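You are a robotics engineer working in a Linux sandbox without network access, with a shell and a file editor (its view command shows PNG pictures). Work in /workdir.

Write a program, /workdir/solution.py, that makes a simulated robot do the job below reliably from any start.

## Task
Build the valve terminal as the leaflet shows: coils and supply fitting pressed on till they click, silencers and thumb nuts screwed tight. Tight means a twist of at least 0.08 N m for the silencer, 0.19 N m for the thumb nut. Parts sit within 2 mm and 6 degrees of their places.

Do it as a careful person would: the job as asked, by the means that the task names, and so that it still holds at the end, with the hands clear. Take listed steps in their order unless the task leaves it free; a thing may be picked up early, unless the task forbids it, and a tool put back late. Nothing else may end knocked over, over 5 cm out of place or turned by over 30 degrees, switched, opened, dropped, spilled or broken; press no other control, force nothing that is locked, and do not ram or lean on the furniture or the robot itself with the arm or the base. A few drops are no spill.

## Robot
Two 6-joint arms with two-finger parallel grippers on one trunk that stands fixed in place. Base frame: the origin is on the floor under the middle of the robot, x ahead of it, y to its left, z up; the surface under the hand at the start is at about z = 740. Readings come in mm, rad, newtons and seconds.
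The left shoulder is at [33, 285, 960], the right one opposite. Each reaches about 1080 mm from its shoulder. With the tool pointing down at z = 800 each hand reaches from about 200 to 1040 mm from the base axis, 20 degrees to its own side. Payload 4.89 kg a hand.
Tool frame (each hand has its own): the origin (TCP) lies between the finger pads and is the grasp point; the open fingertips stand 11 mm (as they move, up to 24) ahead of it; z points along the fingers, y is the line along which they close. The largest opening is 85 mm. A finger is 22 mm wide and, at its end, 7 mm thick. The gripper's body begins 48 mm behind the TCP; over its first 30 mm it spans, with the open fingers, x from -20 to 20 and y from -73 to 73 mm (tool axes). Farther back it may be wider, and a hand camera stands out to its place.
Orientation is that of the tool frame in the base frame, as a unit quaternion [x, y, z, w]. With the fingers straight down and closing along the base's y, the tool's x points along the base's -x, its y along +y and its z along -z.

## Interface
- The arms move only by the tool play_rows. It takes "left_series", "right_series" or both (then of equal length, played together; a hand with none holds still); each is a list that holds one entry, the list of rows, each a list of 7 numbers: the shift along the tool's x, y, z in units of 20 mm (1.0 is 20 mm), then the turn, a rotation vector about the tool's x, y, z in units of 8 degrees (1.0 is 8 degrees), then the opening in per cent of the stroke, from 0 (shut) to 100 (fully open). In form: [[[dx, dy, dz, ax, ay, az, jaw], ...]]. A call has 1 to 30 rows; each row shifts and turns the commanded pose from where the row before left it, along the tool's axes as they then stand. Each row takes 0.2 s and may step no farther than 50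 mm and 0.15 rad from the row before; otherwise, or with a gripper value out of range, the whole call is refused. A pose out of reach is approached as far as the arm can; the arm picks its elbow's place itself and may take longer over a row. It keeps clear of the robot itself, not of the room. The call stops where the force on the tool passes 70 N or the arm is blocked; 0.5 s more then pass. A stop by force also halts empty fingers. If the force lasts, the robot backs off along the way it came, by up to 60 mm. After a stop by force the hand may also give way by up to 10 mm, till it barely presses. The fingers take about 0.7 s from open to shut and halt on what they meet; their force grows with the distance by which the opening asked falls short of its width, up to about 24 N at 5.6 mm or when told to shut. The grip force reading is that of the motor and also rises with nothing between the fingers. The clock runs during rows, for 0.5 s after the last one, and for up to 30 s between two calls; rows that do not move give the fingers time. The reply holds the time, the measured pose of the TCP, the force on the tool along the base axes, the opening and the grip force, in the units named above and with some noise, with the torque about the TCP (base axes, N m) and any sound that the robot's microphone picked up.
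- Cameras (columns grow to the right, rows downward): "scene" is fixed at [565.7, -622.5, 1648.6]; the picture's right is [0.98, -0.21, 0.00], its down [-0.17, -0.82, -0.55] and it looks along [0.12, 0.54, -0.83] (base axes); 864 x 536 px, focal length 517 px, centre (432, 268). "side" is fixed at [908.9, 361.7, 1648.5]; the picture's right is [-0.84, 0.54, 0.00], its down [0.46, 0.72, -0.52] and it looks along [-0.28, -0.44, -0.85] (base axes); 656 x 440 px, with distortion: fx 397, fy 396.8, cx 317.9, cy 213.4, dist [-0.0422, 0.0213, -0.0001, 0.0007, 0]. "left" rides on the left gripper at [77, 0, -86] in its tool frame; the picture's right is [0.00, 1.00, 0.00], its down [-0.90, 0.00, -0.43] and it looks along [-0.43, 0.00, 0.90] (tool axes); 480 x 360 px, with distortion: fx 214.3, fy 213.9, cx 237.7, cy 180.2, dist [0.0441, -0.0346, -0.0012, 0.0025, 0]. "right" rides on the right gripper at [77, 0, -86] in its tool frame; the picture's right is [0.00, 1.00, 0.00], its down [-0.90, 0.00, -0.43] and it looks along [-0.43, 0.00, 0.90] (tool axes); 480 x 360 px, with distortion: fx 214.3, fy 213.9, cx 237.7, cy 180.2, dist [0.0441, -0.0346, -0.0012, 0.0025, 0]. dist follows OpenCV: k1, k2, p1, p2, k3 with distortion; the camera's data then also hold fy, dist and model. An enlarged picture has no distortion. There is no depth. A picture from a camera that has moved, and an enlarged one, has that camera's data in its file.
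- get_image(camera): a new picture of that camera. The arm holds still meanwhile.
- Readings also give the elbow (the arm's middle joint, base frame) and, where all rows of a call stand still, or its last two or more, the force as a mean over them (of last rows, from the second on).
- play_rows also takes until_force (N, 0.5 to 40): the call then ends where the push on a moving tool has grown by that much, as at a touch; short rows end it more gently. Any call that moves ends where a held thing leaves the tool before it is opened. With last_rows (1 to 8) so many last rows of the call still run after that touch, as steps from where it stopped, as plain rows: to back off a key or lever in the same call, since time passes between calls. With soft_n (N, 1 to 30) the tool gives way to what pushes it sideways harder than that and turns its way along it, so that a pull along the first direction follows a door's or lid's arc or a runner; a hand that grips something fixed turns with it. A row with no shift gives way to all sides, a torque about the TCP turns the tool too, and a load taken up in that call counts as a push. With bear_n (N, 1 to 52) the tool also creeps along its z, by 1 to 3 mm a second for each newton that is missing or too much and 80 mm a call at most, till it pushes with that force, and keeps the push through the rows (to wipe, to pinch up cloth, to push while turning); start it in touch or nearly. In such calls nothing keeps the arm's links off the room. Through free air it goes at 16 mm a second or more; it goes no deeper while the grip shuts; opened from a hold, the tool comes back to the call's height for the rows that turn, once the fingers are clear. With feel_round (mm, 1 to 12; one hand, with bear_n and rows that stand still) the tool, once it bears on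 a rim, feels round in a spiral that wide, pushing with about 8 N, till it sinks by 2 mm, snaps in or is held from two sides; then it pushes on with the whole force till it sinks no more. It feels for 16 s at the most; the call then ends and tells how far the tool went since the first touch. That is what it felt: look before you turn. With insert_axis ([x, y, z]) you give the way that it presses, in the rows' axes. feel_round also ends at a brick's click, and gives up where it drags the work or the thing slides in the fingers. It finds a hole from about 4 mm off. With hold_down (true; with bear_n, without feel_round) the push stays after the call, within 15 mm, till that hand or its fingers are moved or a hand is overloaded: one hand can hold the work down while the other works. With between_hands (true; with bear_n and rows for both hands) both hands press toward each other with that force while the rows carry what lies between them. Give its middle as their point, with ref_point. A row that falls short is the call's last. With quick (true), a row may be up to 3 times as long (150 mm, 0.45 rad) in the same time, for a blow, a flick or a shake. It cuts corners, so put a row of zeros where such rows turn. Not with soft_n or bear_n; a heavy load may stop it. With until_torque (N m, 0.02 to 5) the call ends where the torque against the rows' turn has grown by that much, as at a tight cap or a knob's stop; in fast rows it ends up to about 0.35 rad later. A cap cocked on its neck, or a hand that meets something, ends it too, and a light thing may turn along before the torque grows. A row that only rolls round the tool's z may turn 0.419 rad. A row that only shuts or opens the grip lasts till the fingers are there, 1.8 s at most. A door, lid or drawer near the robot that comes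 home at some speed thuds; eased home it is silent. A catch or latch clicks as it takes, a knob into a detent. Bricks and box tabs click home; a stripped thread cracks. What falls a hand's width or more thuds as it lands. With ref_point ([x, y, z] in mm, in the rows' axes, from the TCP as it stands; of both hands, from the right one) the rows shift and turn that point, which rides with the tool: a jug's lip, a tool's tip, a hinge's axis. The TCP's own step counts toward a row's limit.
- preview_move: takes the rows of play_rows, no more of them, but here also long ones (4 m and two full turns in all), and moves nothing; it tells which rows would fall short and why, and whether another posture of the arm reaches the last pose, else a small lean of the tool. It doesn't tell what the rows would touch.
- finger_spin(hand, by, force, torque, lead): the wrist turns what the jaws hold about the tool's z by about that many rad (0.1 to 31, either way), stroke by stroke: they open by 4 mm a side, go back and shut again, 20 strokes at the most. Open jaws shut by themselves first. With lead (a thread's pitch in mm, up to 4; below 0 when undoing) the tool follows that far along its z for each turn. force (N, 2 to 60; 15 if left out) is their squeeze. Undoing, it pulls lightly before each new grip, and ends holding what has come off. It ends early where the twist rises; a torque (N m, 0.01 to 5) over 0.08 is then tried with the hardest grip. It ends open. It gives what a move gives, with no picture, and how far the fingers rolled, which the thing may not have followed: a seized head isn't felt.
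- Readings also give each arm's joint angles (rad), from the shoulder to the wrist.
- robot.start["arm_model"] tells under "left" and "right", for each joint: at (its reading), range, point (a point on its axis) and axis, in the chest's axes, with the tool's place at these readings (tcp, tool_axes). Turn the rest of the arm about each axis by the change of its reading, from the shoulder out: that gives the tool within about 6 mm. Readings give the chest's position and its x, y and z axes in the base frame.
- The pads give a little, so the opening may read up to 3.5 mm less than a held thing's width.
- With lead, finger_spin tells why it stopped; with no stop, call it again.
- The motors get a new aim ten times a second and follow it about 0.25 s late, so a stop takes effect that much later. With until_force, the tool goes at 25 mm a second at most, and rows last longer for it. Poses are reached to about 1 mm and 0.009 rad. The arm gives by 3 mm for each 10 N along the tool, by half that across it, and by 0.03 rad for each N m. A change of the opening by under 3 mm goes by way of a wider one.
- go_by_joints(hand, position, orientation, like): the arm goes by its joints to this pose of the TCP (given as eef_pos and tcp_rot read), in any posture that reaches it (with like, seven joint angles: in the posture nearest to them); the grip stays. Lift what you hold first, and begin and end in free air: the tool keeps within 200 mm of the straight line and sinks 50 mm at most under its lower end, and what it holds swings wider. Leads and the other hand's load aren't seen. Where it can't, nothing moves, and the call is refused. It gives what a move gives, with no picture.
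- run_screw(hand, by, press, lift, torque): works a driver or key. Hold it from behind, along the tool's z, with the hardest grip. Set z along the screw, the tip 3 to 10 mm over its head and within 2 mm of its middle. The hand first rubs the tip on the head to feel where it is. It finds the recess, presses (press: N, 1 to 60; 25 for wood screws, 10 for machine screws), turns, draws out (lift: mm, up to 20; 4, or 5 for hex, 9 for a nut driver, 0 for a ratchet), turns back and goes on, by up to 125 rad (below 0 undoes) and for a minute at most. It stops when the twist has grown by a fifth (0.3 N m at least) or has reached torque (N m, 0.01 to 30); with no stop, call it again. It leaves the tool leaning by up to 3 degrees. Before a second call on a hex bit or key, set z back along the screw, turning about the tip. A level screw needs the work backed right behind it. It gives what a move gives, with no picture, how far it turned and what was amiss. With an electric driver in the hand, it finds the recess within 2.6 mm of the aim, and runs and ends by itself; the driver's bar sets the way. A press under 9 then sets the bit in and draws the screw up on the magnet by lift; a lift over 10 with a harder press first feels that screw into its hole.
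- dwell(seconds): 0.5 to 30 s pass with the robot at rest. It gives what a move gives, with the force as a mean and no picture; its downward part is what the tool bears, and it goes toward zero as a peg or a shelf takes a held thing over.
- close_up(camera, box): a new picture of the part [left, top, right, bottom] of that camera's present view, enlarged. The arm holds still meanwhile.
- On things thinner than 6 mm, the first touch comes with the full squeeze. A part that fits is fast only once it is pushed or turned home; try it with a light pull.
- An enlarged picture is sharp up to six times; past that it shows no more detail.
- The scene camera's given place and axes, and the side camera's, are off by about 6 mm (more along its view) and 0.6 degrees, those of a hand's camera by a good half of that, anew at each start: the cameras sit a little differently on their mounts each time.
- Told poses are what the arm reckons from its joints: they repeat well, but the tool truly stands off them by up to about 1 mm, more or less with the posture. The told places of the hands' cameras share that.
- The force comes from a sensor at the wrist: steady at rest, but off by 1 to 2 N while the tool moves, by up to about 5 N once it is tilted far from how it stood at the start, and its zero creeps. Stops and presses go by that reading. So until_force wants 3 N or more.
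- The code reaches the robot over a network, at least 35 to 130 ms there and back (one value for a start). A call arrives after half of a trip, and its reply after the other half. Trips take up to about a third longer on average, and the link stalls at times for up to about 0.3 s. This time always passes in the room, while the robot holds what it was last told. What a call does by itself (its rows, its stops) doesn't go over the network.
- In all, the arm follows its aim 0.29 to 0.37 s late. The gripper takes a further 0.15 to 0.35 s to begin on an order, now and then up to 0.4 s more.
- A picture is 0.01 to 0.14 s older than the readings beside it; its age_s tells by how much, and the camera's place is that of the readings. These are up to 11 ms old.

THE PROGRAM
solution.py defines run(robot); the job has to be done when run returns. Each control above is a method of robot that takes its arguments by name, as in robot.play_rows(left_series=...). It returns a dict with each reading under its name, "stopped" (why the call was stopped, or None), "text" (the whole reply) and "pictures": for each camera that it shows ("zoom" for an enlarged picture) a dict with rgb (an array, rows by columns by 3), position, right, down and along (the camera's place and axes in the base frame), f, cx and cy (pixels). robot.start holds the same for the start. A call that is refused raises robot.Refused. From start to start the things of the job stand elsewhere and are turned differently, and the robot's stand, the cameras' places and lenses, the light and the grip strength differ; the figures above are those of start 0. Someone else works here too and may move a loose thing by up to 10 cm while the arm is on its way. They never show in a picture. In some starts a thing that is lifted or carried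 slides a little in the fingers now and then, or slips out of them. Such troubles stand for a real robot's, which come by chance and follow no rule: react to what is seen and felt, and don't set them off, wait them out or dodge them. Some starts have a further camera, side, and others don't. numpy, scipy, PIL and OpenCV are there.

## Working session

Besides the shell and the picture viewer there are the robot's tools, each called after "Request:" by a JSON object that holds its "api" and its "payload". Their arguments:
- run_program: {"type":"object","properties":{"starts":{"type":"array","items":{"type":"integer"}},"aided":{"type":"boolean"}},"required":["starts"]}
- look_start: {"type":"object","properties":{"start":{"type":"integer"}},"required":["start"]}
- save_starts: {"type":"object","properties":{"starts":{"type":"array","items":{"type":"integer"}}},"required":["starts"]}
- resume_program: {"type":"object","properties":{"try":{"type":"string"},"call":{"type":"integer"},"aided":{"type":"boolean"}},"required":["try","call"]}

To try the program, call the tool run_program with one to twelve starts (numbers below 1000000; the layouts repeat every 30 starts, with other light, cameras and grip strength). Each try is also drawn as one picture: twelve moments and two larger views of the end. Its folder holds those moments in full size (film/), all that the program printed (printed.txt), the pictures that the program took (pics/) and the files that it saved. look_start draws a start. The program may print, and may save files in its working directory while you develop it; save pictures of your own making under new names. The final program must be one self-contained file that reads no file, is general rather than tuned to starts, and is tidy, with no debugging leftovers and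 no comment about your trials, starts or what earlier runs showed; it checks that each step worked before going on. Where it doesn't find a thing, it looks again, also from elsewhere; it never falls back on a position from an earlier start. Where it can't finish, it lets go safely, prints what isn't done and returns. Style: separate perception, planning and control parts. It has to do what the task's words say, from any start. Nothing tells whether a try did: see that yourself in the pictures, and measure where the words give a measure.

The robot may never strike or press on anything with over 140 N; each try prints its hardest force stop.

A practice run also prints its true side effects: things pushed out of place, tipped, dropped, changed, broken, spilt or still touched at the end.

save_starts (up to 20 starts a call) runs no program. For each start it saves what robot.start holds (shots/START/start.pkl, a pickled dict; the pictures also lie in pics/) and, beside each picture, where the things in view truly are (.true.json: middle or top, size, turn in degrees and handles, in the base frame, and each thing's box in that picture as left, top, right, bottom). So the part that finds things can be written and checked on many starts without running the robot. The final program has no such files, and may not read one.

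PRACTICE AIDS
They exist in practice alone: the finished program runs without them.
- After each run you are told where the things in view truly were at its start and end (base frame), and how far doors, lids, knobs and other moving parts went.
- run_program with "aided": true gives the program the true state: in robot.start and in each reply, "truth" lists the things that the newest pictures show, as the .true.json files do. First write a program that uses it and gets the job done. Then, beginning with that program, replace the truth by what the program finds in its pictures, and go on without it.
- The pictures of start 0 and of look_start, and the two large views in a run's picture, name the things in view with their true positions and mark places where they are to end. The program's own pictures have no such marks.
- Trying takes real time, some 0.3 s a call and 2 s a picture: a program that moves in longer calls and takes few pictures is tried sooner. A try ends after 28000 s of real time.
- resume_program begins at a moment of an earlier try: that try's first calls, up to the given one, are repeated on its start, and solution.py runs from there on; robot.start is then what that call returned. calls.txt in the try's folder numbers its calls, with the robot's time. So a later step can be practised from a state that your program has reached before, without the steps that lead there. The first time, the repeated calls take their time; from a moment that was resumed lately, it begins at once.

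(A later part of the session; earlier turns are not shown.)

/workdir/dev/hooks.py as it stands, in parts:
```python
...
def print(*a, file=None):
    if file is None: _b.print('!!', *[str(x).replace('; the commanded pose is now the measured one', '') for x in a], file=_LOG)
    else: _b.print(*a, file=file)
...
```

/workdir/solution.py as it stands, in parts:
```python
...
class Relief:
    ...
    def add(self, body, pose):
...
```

```bash
cd /workdir; cat dev/src/3a_fit.py dev/src/3b_calib.py
```

```text
# ======================================================================
# PERCEPTION
# ======================================================================

Matches = namedtuple("Matches", "points normals pixels strength weight scale")

CAMERA_MOUNT = make_pose((77, 0, -86), (turn("y", -25.46) @ turn("z", 90))[:3, :3])

# How far a fit may move a pose: along x, y, z in mm and about them in rad.
FLAT = (30, 30, 0.05, 0.0005, 0.0005, 1)
FREE = (30, 30, 8, 0.3, 0.3, 1)


def ramp(values, zero, one):
    return np.clip((values - zero) / (one - zero), 0, 1)


def likeness(colours):
    """How well each colour, given relative to the bench's grey, suits each paint (first axis)."""
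    r, g, b = np.moveaxis(colours, -1, 0)
    light = (r + g + b) / 3
    scale = light + 0.15
    green = ramp((g - np.maximum(r, b)) / scale, 0.04, 0.13)
    blue = ramp((b - r) / scale, 0.22, 0.42) * ramp((b - g) / scale, 0.03, 0.12)
    red = ramp((r - g) / scale, 0.2, 0.4) * ramp((g - b) / (np.abs(r - b) + 0.02), 0.42, 0.25)
    gold = ramp((g - b) / scale, 0.2, 0.36) * ramp((r - g) / scale, 0.0, 0.08)
    warm = (r - b) / scale
    cream = (ramp(warm, 0.02, 0.06) * ramp(warm, 0.42, 0.3) * ramp((g - b) / scale, 0.015, 0.045) *
             ramp(light, 0.15, 0.3))
    plain = ramp((np.maximum(np.maximum(r, g), b) - np.minimum(np.minimum(r, g), b)) / scale, 0.45, 0.25)
    metal, white = plain * ramp(light, 0.2, 0.45), plain * ramp(light, 0.45, 0.7)
    black, dim, shaded = plain * ramp(light, 0.68, 0.48), ramp(light, 1.5, 0.6), plain * ramp(light, 0.1, 0.25)
    return np.stack([metal, white, black, dim, green, blue, red, gold, cream, shaded, np.ones_like(r)])


def agreement(like, behind, ahead):
    """How well an edge's sides suit their paints; like(paints, side) is the likeness on side -1 or 1."""
    result = 1.0
    for own, other, side in ((behind, ahead, -1), (ahead, behind, 1)):
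        marked = ((own == BACKGROUND) & ~np.isin(other, (METAL, WHITE, DIM, SHADED)))[:, None]
        value = like(np.where(marked[:, 0], other, own), side)
        result = result * np.where(marked, 1 - 0.7 * value, 0.1 + 0.9 * value)
    return result


def first_hits(eye, rays, things, shrink=0.0):
    """For each ray from the eye: the distance to the first of the things, and its paint there."""
    depth, paint = np.full(len(rays), np.inf), np.full(len(rays), BACKGROUND)
    for body, pose in things:
        toward = apply(pose, body.middle) - eye
        near = toward @ toward - (rays @ toward) ** 2 < body.radius ** 2
        if near.any():
            hit, hit_paint, _ = body.cast(apply(inverse(pose), eye), rays[near] @ pose[:3, :3], shrink)
            paint[near] = np.where(hit < depth[near], hit_paint, paint[near])
            depth[near] = np.minimum(hit, depth[near])
    return depth, paint


class View:
    """A picture without distortion from a hand's camera."""

    def __init__(self, picture, tool, opening, camera):
        self.rgb, self.f = picture["rgb"], picture["f"]
        self.centre = np.array([picture["cx"], picture["cy"]]) - 0.5
        self.size = np.array(self.rgb.shape[1::-1])
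        self.tool, self.opening, self.camera = tool, opening, camera

    @property
    def pose(self):
        return self.tool @ self.camera.mount

    @property
    def eye(self):
        return self.pose[:3, 3]

    @cached_property
    def grey(self):
        """The colour that the bench has in this picture."""
        light = (self.rgb[::4, ::4] / self.camera.tint).min(2)
        lit = light[(light > 0.6 * self.camera.level) & (light < 1.3 * self.camera.level)]
        level = np.median(lit) if lit.size > 0.05 * light.size else self.camera.level
        return np.float32(self.camera.tint * level)

    @property
    def colours(self):
        return view_colours(self)

    def from_the_hand(self):
        """The same picture, with the tool's frame in place of the base frame."""
        view = copy.copy(self)
        view.tool = np.eye(4)
        return view

    def project(self, points):
        local = apply(inverse(self.pose), points)
        return local[..., :2] / np.maximum(local[..., 2:], 1) * self.f + self.centre

    def at_height(self, pixels, z):
        """The points at height z that the pixels show."""
        flat = (np.atleast_2d(pixels) - self.centre) / self.f
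        rays = np.c_[flat, np.ones(len(flat))] @ self.pose[:3, :3].T
        return self.eye + rays * ((z - self.eye[2]) / np.minimum(rays[:, 2:], -0.05))

    def shows(self, points, others=(), border=3):
        """Which points lie in the picture, hidden neither by the fingers nor by the other things."""
        pixels = self.project(points)
        seen = ((pixels > border) & (pixels < self.size - 1 - border)).all(1)
        rays, things = points[seen] - self.eye, [Placed(fingers(round(self.opening, 1)), self.tool), *others]
        seen[seen] = first_hits(self.eye, unit(rays), things, -0.5)[0] > norm(rays) - 2.5
        return seen


@lru_cache(maxsize=48)
def view_colours(view):
    """The picture relative to the bench's grey. An overexposed channel is made up from the other two."""
    colours = np.float32((view.rgb - view.camera.black) / (view.grey - view.camera.black))
    overexposed, brightest = ramp(np.float32(view.rgb), 235, 250), colours.max(2)
    r, g, b = np.moveaxis(colours, -1, 0)
    g += overexposed[..., 1] * (brightest - g)
    r += overexposed[..., 0] * (np.clip(g + 0.7 * (g - b), r, brightest) - r)
    b += overexposed[..., 2] * (np.clip(g + 0.7 * (g - r), b, brightest) - b)
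    return cv2.GaussianBlur(colours, (0, 0), 0.7)


def edge_strength(contrast):
    return contrast ** 2 / (contrast ** 2 + 0.045 ** 2)


def match_edges(view, outline, pose, reach):
    """Looks up to reach mm to both sides of each outline point for the edge that belongs to it."""
    points = apply(pose, outline.points)
    pixels = view.project(points)
    along = np.cross(outline.sideways @ pose[:3, :3].T, unit(points - view.eye))
    tangents = unit(view.project(points + 0.1 * along) - pixels)
    normals = tangents[:, ::-1] * (-1, 1)
    scale = view.f / norm(points.mean(0) - view.eye)
    span = max(2.5, reach * scale)
    offsets = np.arange(-int(span) - 3, int(span) + 4)
    across = pixels[:, None] + normals[:, None] * offsets[:, None]
    profile = np.mean([cv2.remap(view.colours, np.float32(across + t * tangents[:, None]), None, cv2.INTER_LINEAR,
                                 borderMode=cv2.BORDER_REPLICATE)
                       for t in np.array([-1, 0, 1]) * min(2.0, 0.5 * scale)], axis=0)
    contrast = norm(profile[:, 2:] - profile[:, :-2]) / np.sqrt(3)
    before, here, after = contrast[:, :-2], contrast[:, 1:-1], contrast[:, 2:]
    likes, rows = likeness(profile), np.arange(len(points))
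    suits = agreement(lambda paints, side: likes[paints, rows, 2 + 2 * side:len(offsets) - 2 + 2 * side],
                      outline.behind, outline.ahead)
    strength = edge_strength(here) * suits * ((here >= before) & (here > after))
    best = np.argmax(strength * here ** 0.3 * np.exp(-(offsets[2:-2] / span) ** 2), axis=1)
    a, b, c = before[rows, best], here[rows, best], after[rows, best]
    found = offsets[2:-2][best] + np.clip((a - c) / np.minimum(2 * (a - 2 * b + c), -1e-6), -0.5, 0.5)
    faint = (outline.behind == outline.ahead) | (np.minimum(outline.behind, outline.ahead) == SHADED)
    weight = np.where(faint, 0.1, 1)
    return Matches(outline.points, normals, pixels + normals * found[:, None], strength[rows, best], weight, scale)


def visible_outline(view, body, pose, others=()):
    outline = body.outline(apply(inverse(pose), view.eye))
    seen = view.shows(apply(pose, outline.points), others)
    return Outline(*(a[seen] for a in outline))


def misfit(view, matches, pose):
    """The distances in pixels between the outline's points and their edges."""
    return np.sum((view.project(apply(pose, matches.points)) - matches.pixels) * matches.normals, axis=1)


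def on_edge(view, matches, pose):
    """From 0 to 1 for each of the outline's points: whether it lies on a clear edge."""
    return matches.strength * ramp(np.abs(misfit(view, matches, pose)) / (0.8 + 0.25 * matches.scale), 2, 1)


def fit(body, pose, views, slack=FLAT, reaches=(4, 2, 1, 0.6), others=()):
    """Moves the body onto its edges in the views; a round one isn't turned about its own axis.
    Returns its pose and the share of its outline that is found."""
    start, stiffness, score = pose, np.diag(1 / np.square(slack)), 0.0
    if body.round.all():
        stiffness[3:, 3:] += 1e6 * np.outer(pose[:3, 2], pose[:3, 2])
    for reach in reaches:
        outlines = [(view, visible_outline(view, body, pose, others)) for view in views]
        found = [(view, match_edges(view, o, pose, reach)) for view, o in outlines if len(o.points) >= 10]
        if not found:
            return start, 0.0
        for narrowing in (0.6, 0.4, 0.25, 0.25):
            matrix, vector = stiffness.copy(), stiffness @ step_between(pose, start)
            for view, matches in found:
                camera, points = view.pose, apply(pose, matches.points)
                local = apply(inverse(camera), points)
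                slope = np.c_[matches.normals, -np.sum(matches.normals * local[:, :2], 1) / local[:, 2]]
                slope = (slope * view.f / local[:, 2:]) @ camera[:3, :3].T
                jacobian = np.c_[slope, np.cross(points - pose[:3, 3], slope)]
                errors = misfit(view, matches, pose)
                weights = matches.strength / (1 + (errors / max(0.8, narrowing * reach * matches.scale)) ** 2) ** 2
                weights *= min(1, 60 / len(errors)) / (0.3 + 0.04 * matches.scale) ** 2
                matrix += jacobian.T @ (jacobian * weights[:, None])
                vector -= jacobian.T @ (errors * weights)
            pose = moved(pose, np.linalg.solve(matrix, vector))
        hits = [on_edge(view, matches, pose) for view, matches in found]
        score = float(np.average(np.concatenate(hits), weights=np.concatenate([m.weight for _, m in found])))
    return pose, score


@dataclass
class Camera:
    """What is learnt about a hand's camera: its true mount, the bench's colour cast and brightness in it,
    and what is left of the cast in the dark."""
    mount: np.ndarray = field(default_factory=CAMERA_MOUNT.copy)
    tint: np.ndarray = field(default_factory=lambda: np.ones(3))
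    level: float = 140.0
    black: np.ndarray = field(default_factory=lambda: np.zeros(3))

    def balance(self, view, points):
        """Takes the commonest colour at these points as the bench's grey, and the view's darkest parts as black."""
        u, v = np.int32(view.project(points[view.shows(points)])).T
        picture = np.float32(cv2.blur(view.rgb, (3, 3))) + 0.01
        colours = picture[v, u]
        light = colours.mean(1)
        self.level = float(np.percentile(light, 60))
        usual = np.abs(light - self.level) < 0.15 * self.level
        self.tint = np.median(colours[usual] / light[usual, None], axis=0)
        dark = np.median(picture[picture.max(2) <= np.percentile(picture.max(2), 8)], axis=0)
        self.black = (dark - dark.mean() * self.tint) / max(0.5, 1 - dark.mean() / self.level)


def sight_manifold(view, manifold):
    """The pose near that one in which the manifold fits a single view best, with its score."""
    best = (manifold, 0.0)
    for x, y in ((0, 0), (8, 0), (-8, 0), (0, 10), (0, -10), (16, 0), (-16, 0)):
        if best[1] < 0.8:
            found = fit(MANIFOLD, manifold @ shift(x, y), [view], (20, 20, 10, 0.01, 0.01, 0.05), (12, 8, 4, 2, 1))
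            best = max(best, found, key=lambda result: result[1])
    return best


def calibrate(camera, views, manifold, pad_view):
    """Finds the camera's mount from views of the manifold and of the pads.
    Returns the manifold's pose, or None if the views don't agree."""
    sightings = [(view, *sight_manifold(view, manifold)) for view in views]
    good = [sighting for sighting in sightings if sighting[2] > max(SURE, *(score - 0.15 for *_, score in sightings))]
    if len(good) < 3:
        return None
    views, poses, scores = zip(*good)
    pad_body, scales = pads(pad_view.opening), np.tile([1, 1, 1, 0.002, 0.002, 0.002], 2)
    for pad_reach in (None, 3, 1.2, 0.8):
        found = [(view, match_edges(view, visible_outline(view, MANIFOLD, pose), pose, 0.8), None)
                 for view, pose in zip(views, poses)]
        if pad_reach:
            outline = pad_body.outline(camera.mount[:3, 3])
            tips = outline.points[:, 2] > tip_reach(pad_view.opening) - 8
            matches = match_edges(pad_view, Outline(*(a[tips] for a in outline)), pad_view.tool, pad_reach)
            found.append((pad_view, matches._replace(strength=2 * matches.strength), pad_view.tool))
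        mount = camera.mount

        def errors(x):
            camera.mount, pose = moved(mount, (x * scales)[:6]), moved(manifold, (x * scales)[6:])
            edges = [m.strength * misfit(view, m, pose if fixed is None else fixed) for view, m, fixed in found]
            return np.concatenate([*edges, 0.05 * x, [0.5 * (pose[2, 3] - MANIFOLD_HEIGHT - BENCH_Z)]])

        x = least_squares(errors, np.zeros(12), loss="soft_l1", f_scale=0.6, max_nfev=25).x
        camera.mount, manifold = moved(mount, (x * scales)[:6]), moved(manifold, (x * scales)[6:])
        poses = [manifold] * len(views)
    score = fit(MANIFOLD, manifold, views, reaches=(1,))[1]
    if score < np.mean(scores) - 0.06 or abs(manifold[2, 3] - MANIFOLD_HEIGHT - BENCH_Z) > 3.5:
        return None
    return shift(*manifold[:3, 3]) @ turn("z", heading(manifold[:3, 0]))


def blobs(view, paint, z, areas):
    """The middles, at height z, of the patches of that paint whose area in mm2 lies in the given range."""
    mask = np.uint8(likeness(cv2.blur(view.colours, (3, 3)))[paint] > 0.5)
    _, _, stats, middles = cv2.connectedComponentsWithStats(mask)
    points = view.at_height(middles, z)
    across, down = view.at_height(middles + (1, 0), z) - points, view.at_height(middles + (0, 1), z) - points
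    area = stats[:, cv2.CC_STAT_AREA] * norm(np.cross(across, down))
    wanted = (area > areas[0]) & (area < areas[1]) & (np.arange(len(area)) > 0)
    return points[wanted][view.shows(points[wanted])]


def find_manifold(view):
    """Its pose from the two black end blocks, or None."""
    height, best = BENCH_Z + MANIFOLD_HEIGHT, (None, 0.4)
    for a, b in itertools.permutations(blobs(view, BLACK, height, (2500, 16000)), 2):
        if abs(norm(a - b) - 239) < 35:
            guess = shift(*(a + b) / 2) @ turn("z", heading(a - b) - 90) @ shift(-6)
            found = fit(MANIFOLD, guess, [view], (30, 30, 8, 0.01, 0.01, 1), (20, 12, 8, 4, 3, 2))
            best = max(best, found, key=lambda result: result[1])
    return best[0]
```

```bash
cd /workdir; cat dev/src/3c_find.py; cat dev/src/*.py > solution.py; awk 'length>120' solution.py; wc solution.py; python - <<'E'
import ast,re,collections
src=open('/workdir/solution.py').read(); t=ast.parse(src)
names=set()
for n in ast.walk(t):
    if isinstance(n,(ast.FunctionDef,ast.ClassDef)): names.add(n.name)
    if isinstance(n,(ast.Import,ast.ImportFrom)):
        for a in n.names: names.add(a.asname or a.name)
for n in t.body:
    if isinstance(n,ast.Assign):
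        for x in ast.walk(n.targets[0]):
            if isinstance(x,ast.Name): names.add(x.id)
print('unused',[n for n in names if len(re.findall(r'\b'+n+r'\b',src))<2])
print(re.findall(r'.*(?:open\(|pickle|truth|imwrite|print\().*',src))
E
```

```text
# Shares of an outline that have to be found.
SURE, LIKELY, POSSIBLE = 0.6, 0.45, 0.3

Spot = namedtuple("Spot", "size view pixel point")


@dataclass(eq=False)
class Part:
    """known: the pose holds; otherwise it is only where the part last was. seated: it is built in.
    fast: it is clicked or screwed in, or lies under a later part. tried: the tool's poses in grasps so far.
    doubted: it didn't show at the last look from just above."""
    kind: Kind
    pose: np.ndarray
    score: float = 0.0
    known: bool = True
    fast: bool = False
    seated: bool = False
    tried: tuple = ()
    doubted: bool = False

    @property
    def sure(self):
        return self.score > self.kind.sure

    @property
    def merit(self):
        """The score, less a little for poses that show no more than the part's plain sides."""
        return self.score + 0.04 * self.pose[2, 2]

    def update(self, seen):
        self.pose, self.score, self.known, self.seated = seen.pose, seen.score, True, False

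    @property
    def placed(self):
        return Placed(self.kind.body, self.pose)

    @property
    def middle(self):
        return apply(self.pose, self.kind.body.middle)

    @property
    def sunk(self):
        return apply(self.pose, self.kind.body.skin)[:, 2].min() < BENCH_Z - 3

    def hides(self, points, eye):
        rays = unit(points - eye) @ self.pose[:3, :3]
        return np.isfinite(self.kind.body.cast(apply(inverse(self.pose), eye), rays, -4)[0]).all()


def disc(radius):
    size = 2 * max(1, round(radius)) + 1
    return cv2.getStructuringElement(cv2.MORPH_ELLIPSE, (size, size))


def gradients(colours):
    """The contrast at each pixel and the direction, from 0 to pi, across its edge."""
    dx, dy = (cv2.Sobel(colours, -1, *order, scale=0.25) for order in ((1, 0), (0, 1)))
    xx, yy, xy = (np.mean(a * b, axis=2) for a, b in ((dx, dx), (dy, dy), (dx, dy)))
    return np.sqrt(xx + yy), np.arctan2(2 * xy, xx - yy) / 2 % np.pi


@lru_cache(maxsize=4)
def template(body, eye):
    """Some points of the outline between unlike paints."""
    outline = body.outline(np.array(eye))
    chosen = np.flatnonzero(outline.behind != outline.ahead)
    return Outline(*(a[chosen[::1 + len(chosen) // 120]] for a in outline))


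class Patch:
    """The piece of a view round a point, at grain mm a pixel, made ready for trying many poses."""

    DIRECTIONS = 16

    def __init__(self, view, point, radius, grain=1.0):
        self.view, self.maps = view, {}
        self.zoom, self.side = apply(inverse(view.pose), point)[2] / view.f / grain, int(2 * radius / grain)
        self.origin = self.side / 2 - self.zoom * view.project(point)
        matrix, size = np.c_[self.zoom * np.eye(2), self.origin], (self.side, self.side)
        colours = cv2.GaussianBlur(view.colours, (0, 0), 0.3 / self.zoom)
        colours = cv2.warpAffine(colours, matrix, size, borderMode=cv2.BORDER_REPLICATE)
        self.unseen = cv2.warpAffine(np.ones(view.size[::-1], np.uint8), matrix, size) == 0
        contrast, self.direction = gradients(colours)
        self.strength, self.likes = edge_strength(contrast), likeness(colours)

    def blind_to(self, things):
        """The patch with the edges of these things wiped out."""
        for body, pose in things:
            points = apply(pose, body.outline(apply(inverse(pose), self.view.eye)).points)
            for pixel in np.round(self.view.project(points) * self.zoom + self.origin).astype(int).tolist():
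                cv2.circle(self.strength, pixel, 2, 0, -1)
        return self

    def suitability(self, behind, ahead, direction):
        """How well each pixel, or one close to it, suits an edge of that direction between these paints."""
        if (behind, ahead, direction) not in self.maps:
            angle = 2 * np.pi * direction / self.DIRECTIONS
            step = np.round(1.8 * np.array([np.sin(angle), np.cos(angle)])).astype(int)
            suits = agreement(lambda paints, side: np.roll(self.likes[paints[0]], -side * step, (0, 1)).reshape(1, -1),
                              np.array([behind]), np.array([ahead])).reshape(self.strength.shape)
            value = np.float32(self.strength * suits * ramp(np.abs(np.cos(self.direction - float(angle))), 0.85, 0.96))
            spread = np.maximum(cv2.dilate(value, np.ones((3, 3))), 0.8 * cv2.dilate(value, disc(2)))
            spread[self.unseen] = 0.3
            self.maps[behind, ahead, direction] = spread
        return self.maps[behind, ahead, direction]

    def best_shift(self, body, pose, shifts):
        """The score and the pose for the one of the shifts that suits the picture best."""
        view = self.view
        outline = template(body, tuple(np.round(apply(inverse(pose), view.eye))))
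        points = apply(pose, outline.points)
        pixels = view.project(points)
        across = view.project(points + 0.1 * outline.sideways @ pose[:3, :3].T) - pixels
        direction = np.round(np.arctan2(across[:, 1], across[:, 0]) * self.DIRECTIONS / (2 * np.pi)) % self.DIRECTIONS
        places = np.round(pixels * self.zoom + self.origin).astype(int) @ (1, self.side)
        slides = (view.project(points.mean(0) + shifts) - view.project(points.mean(0))) * self.zoom
        slides = np.round(slides).astype(int) @ (1, self.side)
        sorts = np.c_[outline.behind, outline.ahead, direction].astype(int).tolist()
        scores = sum(self.suitability(*sort).take(place + slides, mode="clip") for sort, place in zip(sorts, places))
        return scores.max() / len(places), shift(*shifts[scores.argmax()]) @ pose


def bench_under(manifold):
    return shift(*manifold[:2, 3], BENCH_Z) @ turn("z", heading(manifold[:3, 0]))


def fit_leaflet(view, guesses):
    """The best fit near the guessed poses, with its score. The shadow under the sheet looks much like its edge."""
    return max((fit(LEAFLET, shift(x) @ pose, [view], reaches=(8, 5, 3)) for pose in guesses for x in (-8, 0, 8, 16)),
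               key=lambda result: result[1])


def find_leaflet(view, bench):
    """The pose of the leaflet behind the manifold, or None."""
    middle = bench @ shift(200, 0, 1)
    patch = Patch(view, apply(middle @ LEAFLET_LEAN, LEAFLET.middle), 600, 2.0)
    shifts = grid(np.arange(-10, 11, 5), np.arange(-30, 31, 5), [0])
    tries = [patch.best_shift(LEAFLET, middle @ shift(x, y) @ turn("z", yaw) @ LEAFLET_LEAN, shifts)
             for x, y, yaw in grid(range(-50, 51, 25), range(-120, 121, 60), range(-15, 16, 3))]
    pose, score = fit_leaflet(view, [pose for _, pose in sorted(tries, key=lambda t: -t[0])[:3]])
    return pose if score > LIKELY else None


def read_valve_order(views, leaflet):
    """The valves' paints from station 1 on, from a view of each of the two panels; None if they aren't clear."""
    offsets, scores = grid(np.arange(-15, 16, 1.5), np.arange(-15, 16, 1.5), [0]), Counter()
    for view, places in zip(views, LEAFLET_VALVES):
        middles = (np.c_[places, np.zeros(4)][:, None] + offsets).reshape(-1, 1, 3)
        pixels = view.project(apply(leaflet, middles + grid(range(-3, 4), range(-2, 3), [0])))
        likes = likeness(cv2.remap(view.colours, np.float32(pixels), None, cv2.INTER_LINEAR))
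        likes = likes.mean(2).reshape(len(likes), 4, len(offsets))
        for order in set(itertools.permutations((BLUE, BLUE, RED, GOLD))):
            scores[order] += likes[order, range(4)].sum(0).max()
    (order, best), (_, second) = scores.most_common(2)
    return order if best > second + 0.4 else None


def best_views(views, spot, count=3):
    """The nearest views of the spot, from the camera that saw it."""
    showing = [view for view in views
               if view.camera is spot.view.camera and view.shows(spot.point[None], border=-10)[0]]
    return sorted(showing, key=lambda view: norm(spot.point - view.eye))[:count]


def in_sight(part, views, others):
    """The shares of the part that the views show, added up."""
    return sum(view.shows(apply(part.pose, part.kind.body.skin[::5]), others).mean() for view in views)


def settled(part, eye):
    """The pose, on the same line of sight, in which the part lies level, and on the bench unless far above it.
    None if the part is far from level."""
    body, middle = part.kind.body, part.middle
    pose = variants(part.kind, part.pose)[0]
    axis = np.abs(pose[2, :3]).argmax()
    up = pose[:3, axis] * np.sign(pose[2, axis])
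    pose = swing(up, UP, middle) @ pose
    gap = apply(pose, body.skin)[:, 2].min() - BENCH_Z
    if angle_between(up, UP) > 25:
        return None
    return pose if gap > 8 else shift(*(middle - eye) * gap / (eye - middle)[2]) @ pose


def gap_between(a, b):
    """The distance from one placed thing to another, or infinity if they are far apart."""
    if norm(apply(a.pose, a.body.middle) - apply(b.pose, b.body.middle)) > a.body.radius + b.body.radius:
        return np.inf
    return b.body.distance(apply(inverse(b.pose) @ a.pose, a.body.skin)).min()


def floats(thing, others):
    """From 0 for a thing that touches the bench or one of the others to 1 for one that plainly hangs in the air."""
    gap = apply(thing.pose, thing.body.skin)[:, 2].min() - BENCH_Z
    for other in others:
        gap = min(gap, gap_between(thing, other)) if gap > 3 else gap
    return ramp(gap, 3, 7)


def found_on(body, pose, views, others, choose):
    """From 0 to 1 for each of the points that choose picks from the outlines: whether it is found."""
    hits = []
    for view in views:
        outline = visible_outline(view, body, pose, others)
        chosen = choose(outline)
        if chosen.sum() > 2:
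            hits.extend(on_edge(view, match_edges(view, Outline(*(a[chosen] for a in outline)), pose, 1), pose))
    return hits


def on_hub(outline):
    return np.abs(norm(outline.points[:, :2]) - 6) < 1


def on_end(side, outline):
    return (np.abs(outline.sideways[:, 1]) > 0.5) & (side * outline.points[:, 1] > 0)


def true_way_up(nut, views, others):
    """A thumb nut looks much alike either way up, but the rim of its hub shows only when it is upside down."""
    turned = Part(THUMB_NUTS, nut.pose @ shift(0, 0, 9) @ turn("y", 180) @ shift(0, 0, -9))
    flat = settled(turned, views[0].eye)
    turned.pose, turned.score = fit(NUT, turned.pose if flat is None else flat, views, others=others)
    upright, inverted = sorted((nut, turned), key=lambda part: tilt(part.pose))
    hub = np.mean([0, *found_on(NUT, inverted.pose, views, others, on_hub)])
    return inverted if inverted.score + 2 * hub > upright.score + 0.2 else upright


def fit_part(kind, views, others, pose, slack, reaches):
    """Like fit, for a part. Any two long lines suit the bar's sides, so both of its ends have to show as well;
    and many a corner suits a nut that stands on its rim, so that counts for less."""
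    pose, score = fit(kind.body, pose, views, slack, reaches, others)
    if kind is CLAMP_BAR:
        ends = (found_on(BAR, pose, views, others, partial(on_end, side)) for side in (-1, 1))
        score = (score + min(np.mean(hits) if hits else POSSIBLE for hits in ends)) / 2
    if kind is THUMB_NUTS:
        score *= 0.8 + 0.2 * ramp(abs(pose[2, 2]), 0.5, 0.95)
    return Part(kind, pose, score * (1 - 0.2 * floats(Placed(kind.body, pose), others)))


def refine(kind, pose, views, others, reaches=(4, 2, 1, 0.6)):
    """The part as it fits best near that pose: flat on the bench, as level as it is, or else tipped."""
    fitted = partial(fit_part, kind, views, others)
    level = fitted(pose, FLAT, reaches)
    if level.score < 0.15:
        return level
    small, one_eyed = kind.body.radius < 28, all(norm(view.eye - views[0].eye) < 20 for view in views)
    tipped = fitted(level.pose, FREE, reaches)
    choices = [(0.0, level), (-1.0 if tipped.sunk else -0.08 if small and one_eyed else 0.02, tipped)]
    plainer = [(0.08 * small, settled(part, views[0].eye)) for part in ([tipped, level] if small else [tipped])]
    across = tipped.pose[:3, 0]
    if kind is CLAMP_BAR and abs(across[2]) < 0.35 and not tipped.sunk:
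        plainer.append((0.1, swing(across, across * (1, 1, 0), tipped.middle) @ tipped.pose))
    choices += [(favour, fitted(plain, FLAT, reaches[-3:])) for favour, plain in plainer if plain is not None]
    _, part = max(choices, key=lambda choice: choice[0] + choice[1].score)
    if kind is THUMB_NUTS and abs(part.pose[2, 2]) > 0.9:
        part = true_way_up(part, views, others)
    part.score *= min(1.0, in_sight(part, views, others) / 0.6)
    return part


def refine_bar(bar, views, others):
    """Like refine, from many starts: the bar may lie farther along, higher, lower, flat or on another slope."""
    along = unit(bar.pose[:3, 1] * (1, 1, 0))
    flat = resting(BAR, FLAT_RESTS[0], heading(along) - 90, bar.middle)
    starts = [moved(pose, [*(y * along + z * UP), *(slope * np.cross(along, UP))])
              for pose in (bar.pose, raised(flat, 7))
              for y, z, slope in grid((-20, -10, 0, 10, 20), (-7, 0, 7), (-0.06, 0, 0.06))]
    fits = (fit_part(CLAMP_BAR, views, others, start, FREE, (6, 3, 1)) for start in starts)
    best = sorted((part for part in fits if not part.sunk), key=lambda part: -part.score)[:3]
    return max([bar, *(refine(CLAMP_BAR, part.pose, views, others) for part in best)], key=lambda part: part.merit)


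def verify(kind, pose, views, others):
    """Like refine, for a part that should be just there: looks wider only if it doesn't show."""
    close = fit_part(kind, views, others, pose, FLAT, (2, 1, 0.6))
    return close if close.sure else max(close, refine(kind, pose, views, others), key=lambda part: part.score)


def matching_poses(patch, body, frame, rest):
    """(score, pose), best first, for the body lying in that way on the frame's xy plane and covering its origin."""
    centred = rest.turn @ shift(*-body.middle)
    x, y, _ = np.abs(apply(centred, body.corners)).max(0) + 6
    shifts = grid(np.arange(-x, x, 2.5), np.arange(-y, y, 2.5), [0])
    spins = [frame @ turn("z", yaw) for yaw in spaced(0, rest.period, np.degrees(5 / body.radius))]
    return sorted((patch.best_shift(body, spun @ centred, shifts @ spun[:3, :3].T) for spun in spins),
                  key=lambda match: -match[0])


def paint_amounts(spot):
    return (Patch(spot.view, spot.point, 18).likes > 0.5).sum((1, 2))


def recognise(spot, views, kinds, others):
    """The part at rest on the bench that best explains the spot, or None."""
    amounts, views, best = paint_amounts(spot), best_views(views, spot), None
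    for kind in sorted(kinds, key=lambda k: (k.paint == METAL, -amounts[k.paint], k.body.radius)):
        if amounts[kind.paint] < 25:
            continue
        body = kind.body
        patch = Patch(spot.view, spot.point, 2 * body.radius + 15)
        for rest in kind.rests:
            point = spot.view.at_height(spot.pixel, apply(resting(body, rest), body.middle)[2])[0]
            for score, pose in matching_poses(patch, body, shift(*point), rest)[:2]:
                if score > max(0.35, best.score - 0.15 if best else 0):
                    part = refine(kind, pose, views, others)
                    best = part if not best or part.merit > best.merit + 0.01 else best
            if best and best.score > best.kind.sure + 0.18:
                break
        if best and best.sure:
            break
    return best


def aspects(kind):
    """Ways of lying that together show the part from every side that can face up."""
    for pitch in range(0, round(max(tilt(rest.turn) for rest in kind.rests)) + 19, 18):
        for spin in spaced(0, kind.rests[0].period, 20 / max(np.sin(np.radians(pitch)), 0.01)) if pitch <= 180 else ():
            rest = Rest(turn("y", pitch) @ turn("z", spin - 10))
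            if np.ptp(apply(rest.turn, kind.body.corners)[:, 2]) < 150:
                yield rest


def recognise_tumbled(spot, views, kind, others):
    """The part, turned in any way and at any height, that best explains the spot in two views, or None."""
    body, toward = kind.body, unit(spot.view.eye - spot.point)
    second = [view for view in best_views(views, spot) if view is not spot.view]
    if not second:
        return None
    twins = [thing for thing in others if thing.body is body]
    patch, check = (Patch(view, spot.point, 2 * body.radius + 30).blind_to(twins) for view in (spot.view, second[0]))
    frame, depths = shift(*spot.point) @ swing(UP, toward), np.outer(np.arange(-30, 60, 3), toward)
    matches = sorted((match for rest in aspects(kind) for match in matching_poses(patch, body, frame, rest)[:3]),
                     key=lambda match: -match[0])[:60]
    checked = sorted(((score, *check.best_shift(body, pose, depths)) for score, pose in matches),
                     key=lambda match: -match[0] - match[1])[:8]
    parts = [refine(kind, fit(body, pose, views, FREE, (5, 3), others)[0], views, others) for _, _, pose in checked]
    return max((part for part in parts if not clashes(part, others, spot.view.eye)),
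               key=lambda part: part.merit, default=None)


def silhouette(view, things):
    mask = np.zeros(view.size[::-1], np.uint8)
    for body, pose in things:
        for low, high in zip(body.low - 1.5, body.high + 1.5):
            points = apply(pose, grid(*(np.linspace(a, b, 2 + int((b - a) / 40)) for a, b in zip(low, high))))
            points = points[apply(inverse(view.pose), points)[:, 2] > 20]
            if len(points) > 2:
                cv2.fillConvexPoly(mask, cv2.convexHull(np.int32(np.round(view.project(points)))), 1)
    return cv2.dilate(mask, disc(2)) > 0


def pixels_per_mm(view):
    return view.f / norm(view.at_height(view.size / 2, BENCH_Z)[0] - view.eye)


def spots_in(view, mask, smallest, things=()):
    """The middles of the mask's patches, each with a point a little above the bench or the things."""
    scale, spots = pixels_per_mm(view), []
    depth = cv2.distanceTransform(np.pad(mask, 1), cv2.DIST_L2, 3)[1:-1, 1:-1].copy() / np.float32(scale)
    while depth.max() > smallest:
        _, size, _, pixel = cv2.minMaxLoc(depth)
        cv2.circle(depth, pixel, round(24 * scale), 0, -1)
        ray = unit(view.at_height(pixel, BENCH_Z) - view.eye)
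        surface = max(BENCH_Z, view.eye[2] + ray[0, 2] * first_hits(view.eye, ray, things)[0][0])
        point = view.at_height(pixel, surface + 10)
        if view.shows(point)[0]:
            spots.append(Spot(size, view, np.array(pixel, float), point[0]))
    return spots


def bench_spots(view, things):
    """Spots amid edges that belong to none of the things."""
    scale = pixels_per_mm(view)
    contrast, _ = gradients(cv2.GaussianBlur(view.colours, (0, 0), 0.5 * scale))
    edges = (contrast * max(1, scale / 1.5) > 0.05) & ~silhouette(view, things)
    return spots_in(view, cv2.morphologyEx(np.uint8(edges), cv2.MORPH_CLOSE, disc(9 * scale)), 3)


def miscoloured_spots(view, things):
    """Spots where the things don't show the paint that they have there."""
    rows, columns = np.mgrid[:view.size[1]:2, :view.size[0]:2]
    rays = unit(view.at_height(np.c_[columns.ravel(), rows.ravel()], BENCH_Z) - view.eye)
    paint = np.reshape([first_hits(view.eye, some, things)[1] for some in np.split(rays, len(rows))], rows.shape)
    odd = (likeness(view.colours)[paint % VAGUE, rows, columns] < 0.3) & (paint != VAGUE)
    odd = cv2.morphologyEx(np.uint8(odd), cv2.MORPH_OPEN, np.ones((2, 2)))
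    odd = cv2.resize(cv2.morphologyEx(odd, cv2.MORPH_CLOSE, disc(2)), tuple(view.size), interpolation=cv2.INTER_NEAREST)
    return spots_in(view, odd, 2.2, things)


def worthwhile(spots, bench):
    """Those of the spots that lie in the work area, the largest first."""
    return sorted((spot for spot in spots if WORK_AREA.distance(apply(inverse(bench), [spot.point]))[0] < 0),
                  key=lambda spot: -spot.size)


def clashes(part, things, eye):
    """Whether the sighting lies inside the bench or the things, or is one of them seen at a wrong distance."""
    body, sight = part.kind.body, unit(part.middle - eye)
    skin = apply(raised(part.pose, 2), 0.6 * body.skin + 0.4 * body.middle)
    offsets = [apply(thing.pose, body.middle) - part.middle for thing in things if thing.body is body]
    inside = np.any([thing.body.distance(apply(inverse(thing.pose), skin)) < 0 for thing in things], axis=0)
    return (skin[:, 2].min() < BENCH_Z - 1 or inside.mean() > 0.3 or
            any(norm(np.cross(offset, sight)) < 8 for offset in offsets))


def find_parts(views, wanted, known, bench):
    """Looks on the bench for the wanted kinds (one entry for each part) where the known things don't explain the
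    views. Returns the best sightings, no more of a kind than are wanted."""
    kinds, counts, sightings, found = {kind.name: kind for kind in wanted}, Counter(k.name for k in wanted), [], []
    for spot in worthwhile([spot for view in views for spot in bench_spots(view, known)], bench):
        eye, sure = spot.view.eye, [part for part in found if part.sure]
        margin = 0.08 if spot.size > 6 else 0.0
        open_names = counts - Counter(part.kind.name for part in found if part.score > part.kind.sure + margin)
        covering = [part for part, _ in sightings if part.hides(spot.point[None], eye)]
        if not open_names or len(covering) > 2 or any(part in sure for part in covering):
            continue
        seen = recognise(spot, views, [kinds[name] for name in open_names], known + [part.placed for part in sure])
        if seen and seen.score > LIKELY:
            sightings, found = sorted([*sightings, (seen, eye)], key=lambda s: s[0].kind.sure - s[0].merit), []
            for part, eye in sightings:
                if (sum(other.kind is part.kind for other in found) < counts[part.kind.name] and
                        not clashes(part, known + [other.placed for other in found], eye)):
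                    found.append(part)
    return found


def find_stray(views, kind, guesses, known, bench):
    """The likeliest sighting of a part: at one of the guessed poses, at rest on the bench, or lying on or against
    the known things."""
    def sightings():
        yield from (refine(kind, pose, views, known, (6, 4, 2, 1, 0.6)) for pose in guesses)
        yield from find_parts(views, [kind], known, bench)
        plain = [thing for thing in known if thing.body is not LEAFLET]
        spots = [spot for view in views for spot in bench_spots(view, known) + miscoloured_spots(view, plain)]
        spots = [spot for spot in worthwhile(spots, bench) if paint_amounts(spot)[kind.paint] >= 15]
        yield from (recognise_tumbled(spot, views, kind, known) for spot in spots[:5])

    best = Part(kind, guesses[0])
    for seen in sightings() if views else ():
        if seen and seen.score > best.score and not clashes(seen, known, views[0].eye):
            best = seen
        if best.score > kind.sure + 0.05:
            break
    return best


def measure_hold(body, hold, view):
    """The pose of a held part in the tool's frame, and whether that can be relied on. Its depth is left as it was
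    unless it has plainly slid, which it doesn't do into the hand. Of a faint part the picture tells only how far it
    has moved across the sight, and of the bar nothing along its length."""
    views, reaches = [view.from_the_hand()], (3, 1.5, 0.8, 0.5)
    steady, steady_score = fit(body, hold, views, (3, 1, 0.1, 0.02, 0.02, 0.03), reaches)
    guesses = [shift(x, 0, z) @ turn("y", pitch) @ hold for x, z in ((0, 0), (5, 0), (-5, 0), (0, 5))
               for pitch in (0, -12, 12)]
    slides = (fit(body, guess, views, (8, 1, 4, 0.03, 0.3, 0.05), (5, *reaches)) for guess in guesses)
    slid, slid_score = max(((pose, score) for pose, score in slides if (pose @ inverse(hold))[2, 3] > -3),
                           key=lambda result: result[1], default=(hold, 0.0))
    lead = max(0.1 - 0.06 * norm(apply(steady, body.middle) - apply(hold, body.middle)), -0.01)
    pose, score = (slid, slid_score) if slid_score > steady_score + lead else (steady, steady_score)
    if body is BAR:
        pose = pose @ shift(0, apply(inverse(pose), hold[:3, 3])[1])
    if score > SURE + 0.05:
        return pose, True
    before, after = apply(hold, body.middle), apply(pose, body.middle)
    if score > POSSIBLE and norm(np.cross(after - before, unit(before - views[0].eye))) > 1.6:
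        return pose, False
    return fit(body, hold, views, (1, 0.5, 0.01, 0.001, 0.001, 0.03), reaches)[0], True


  2423  14834 122360 solution.py
unused []
['                print(f"Trouble: {trouble}")', '                print(f"While clearing up: {trouble}")', '        print(f"Not done: {\', \'.join(missing)}." if missing else "The valve terminal is built.")', '        print(f"Giving up: {trouble}")']
```

```bash
cd /workdir; cp -r dev/src dev/src_052; cp solution.py dev/solution_052.py; md5sum solution.py; ls runs | grep -E "start(264|266|267|268|269|270|273|274|275|276|277|285)$"
```

```text
bf196754477acb3a3a6796d2b5e9dc5a  solution.py
```

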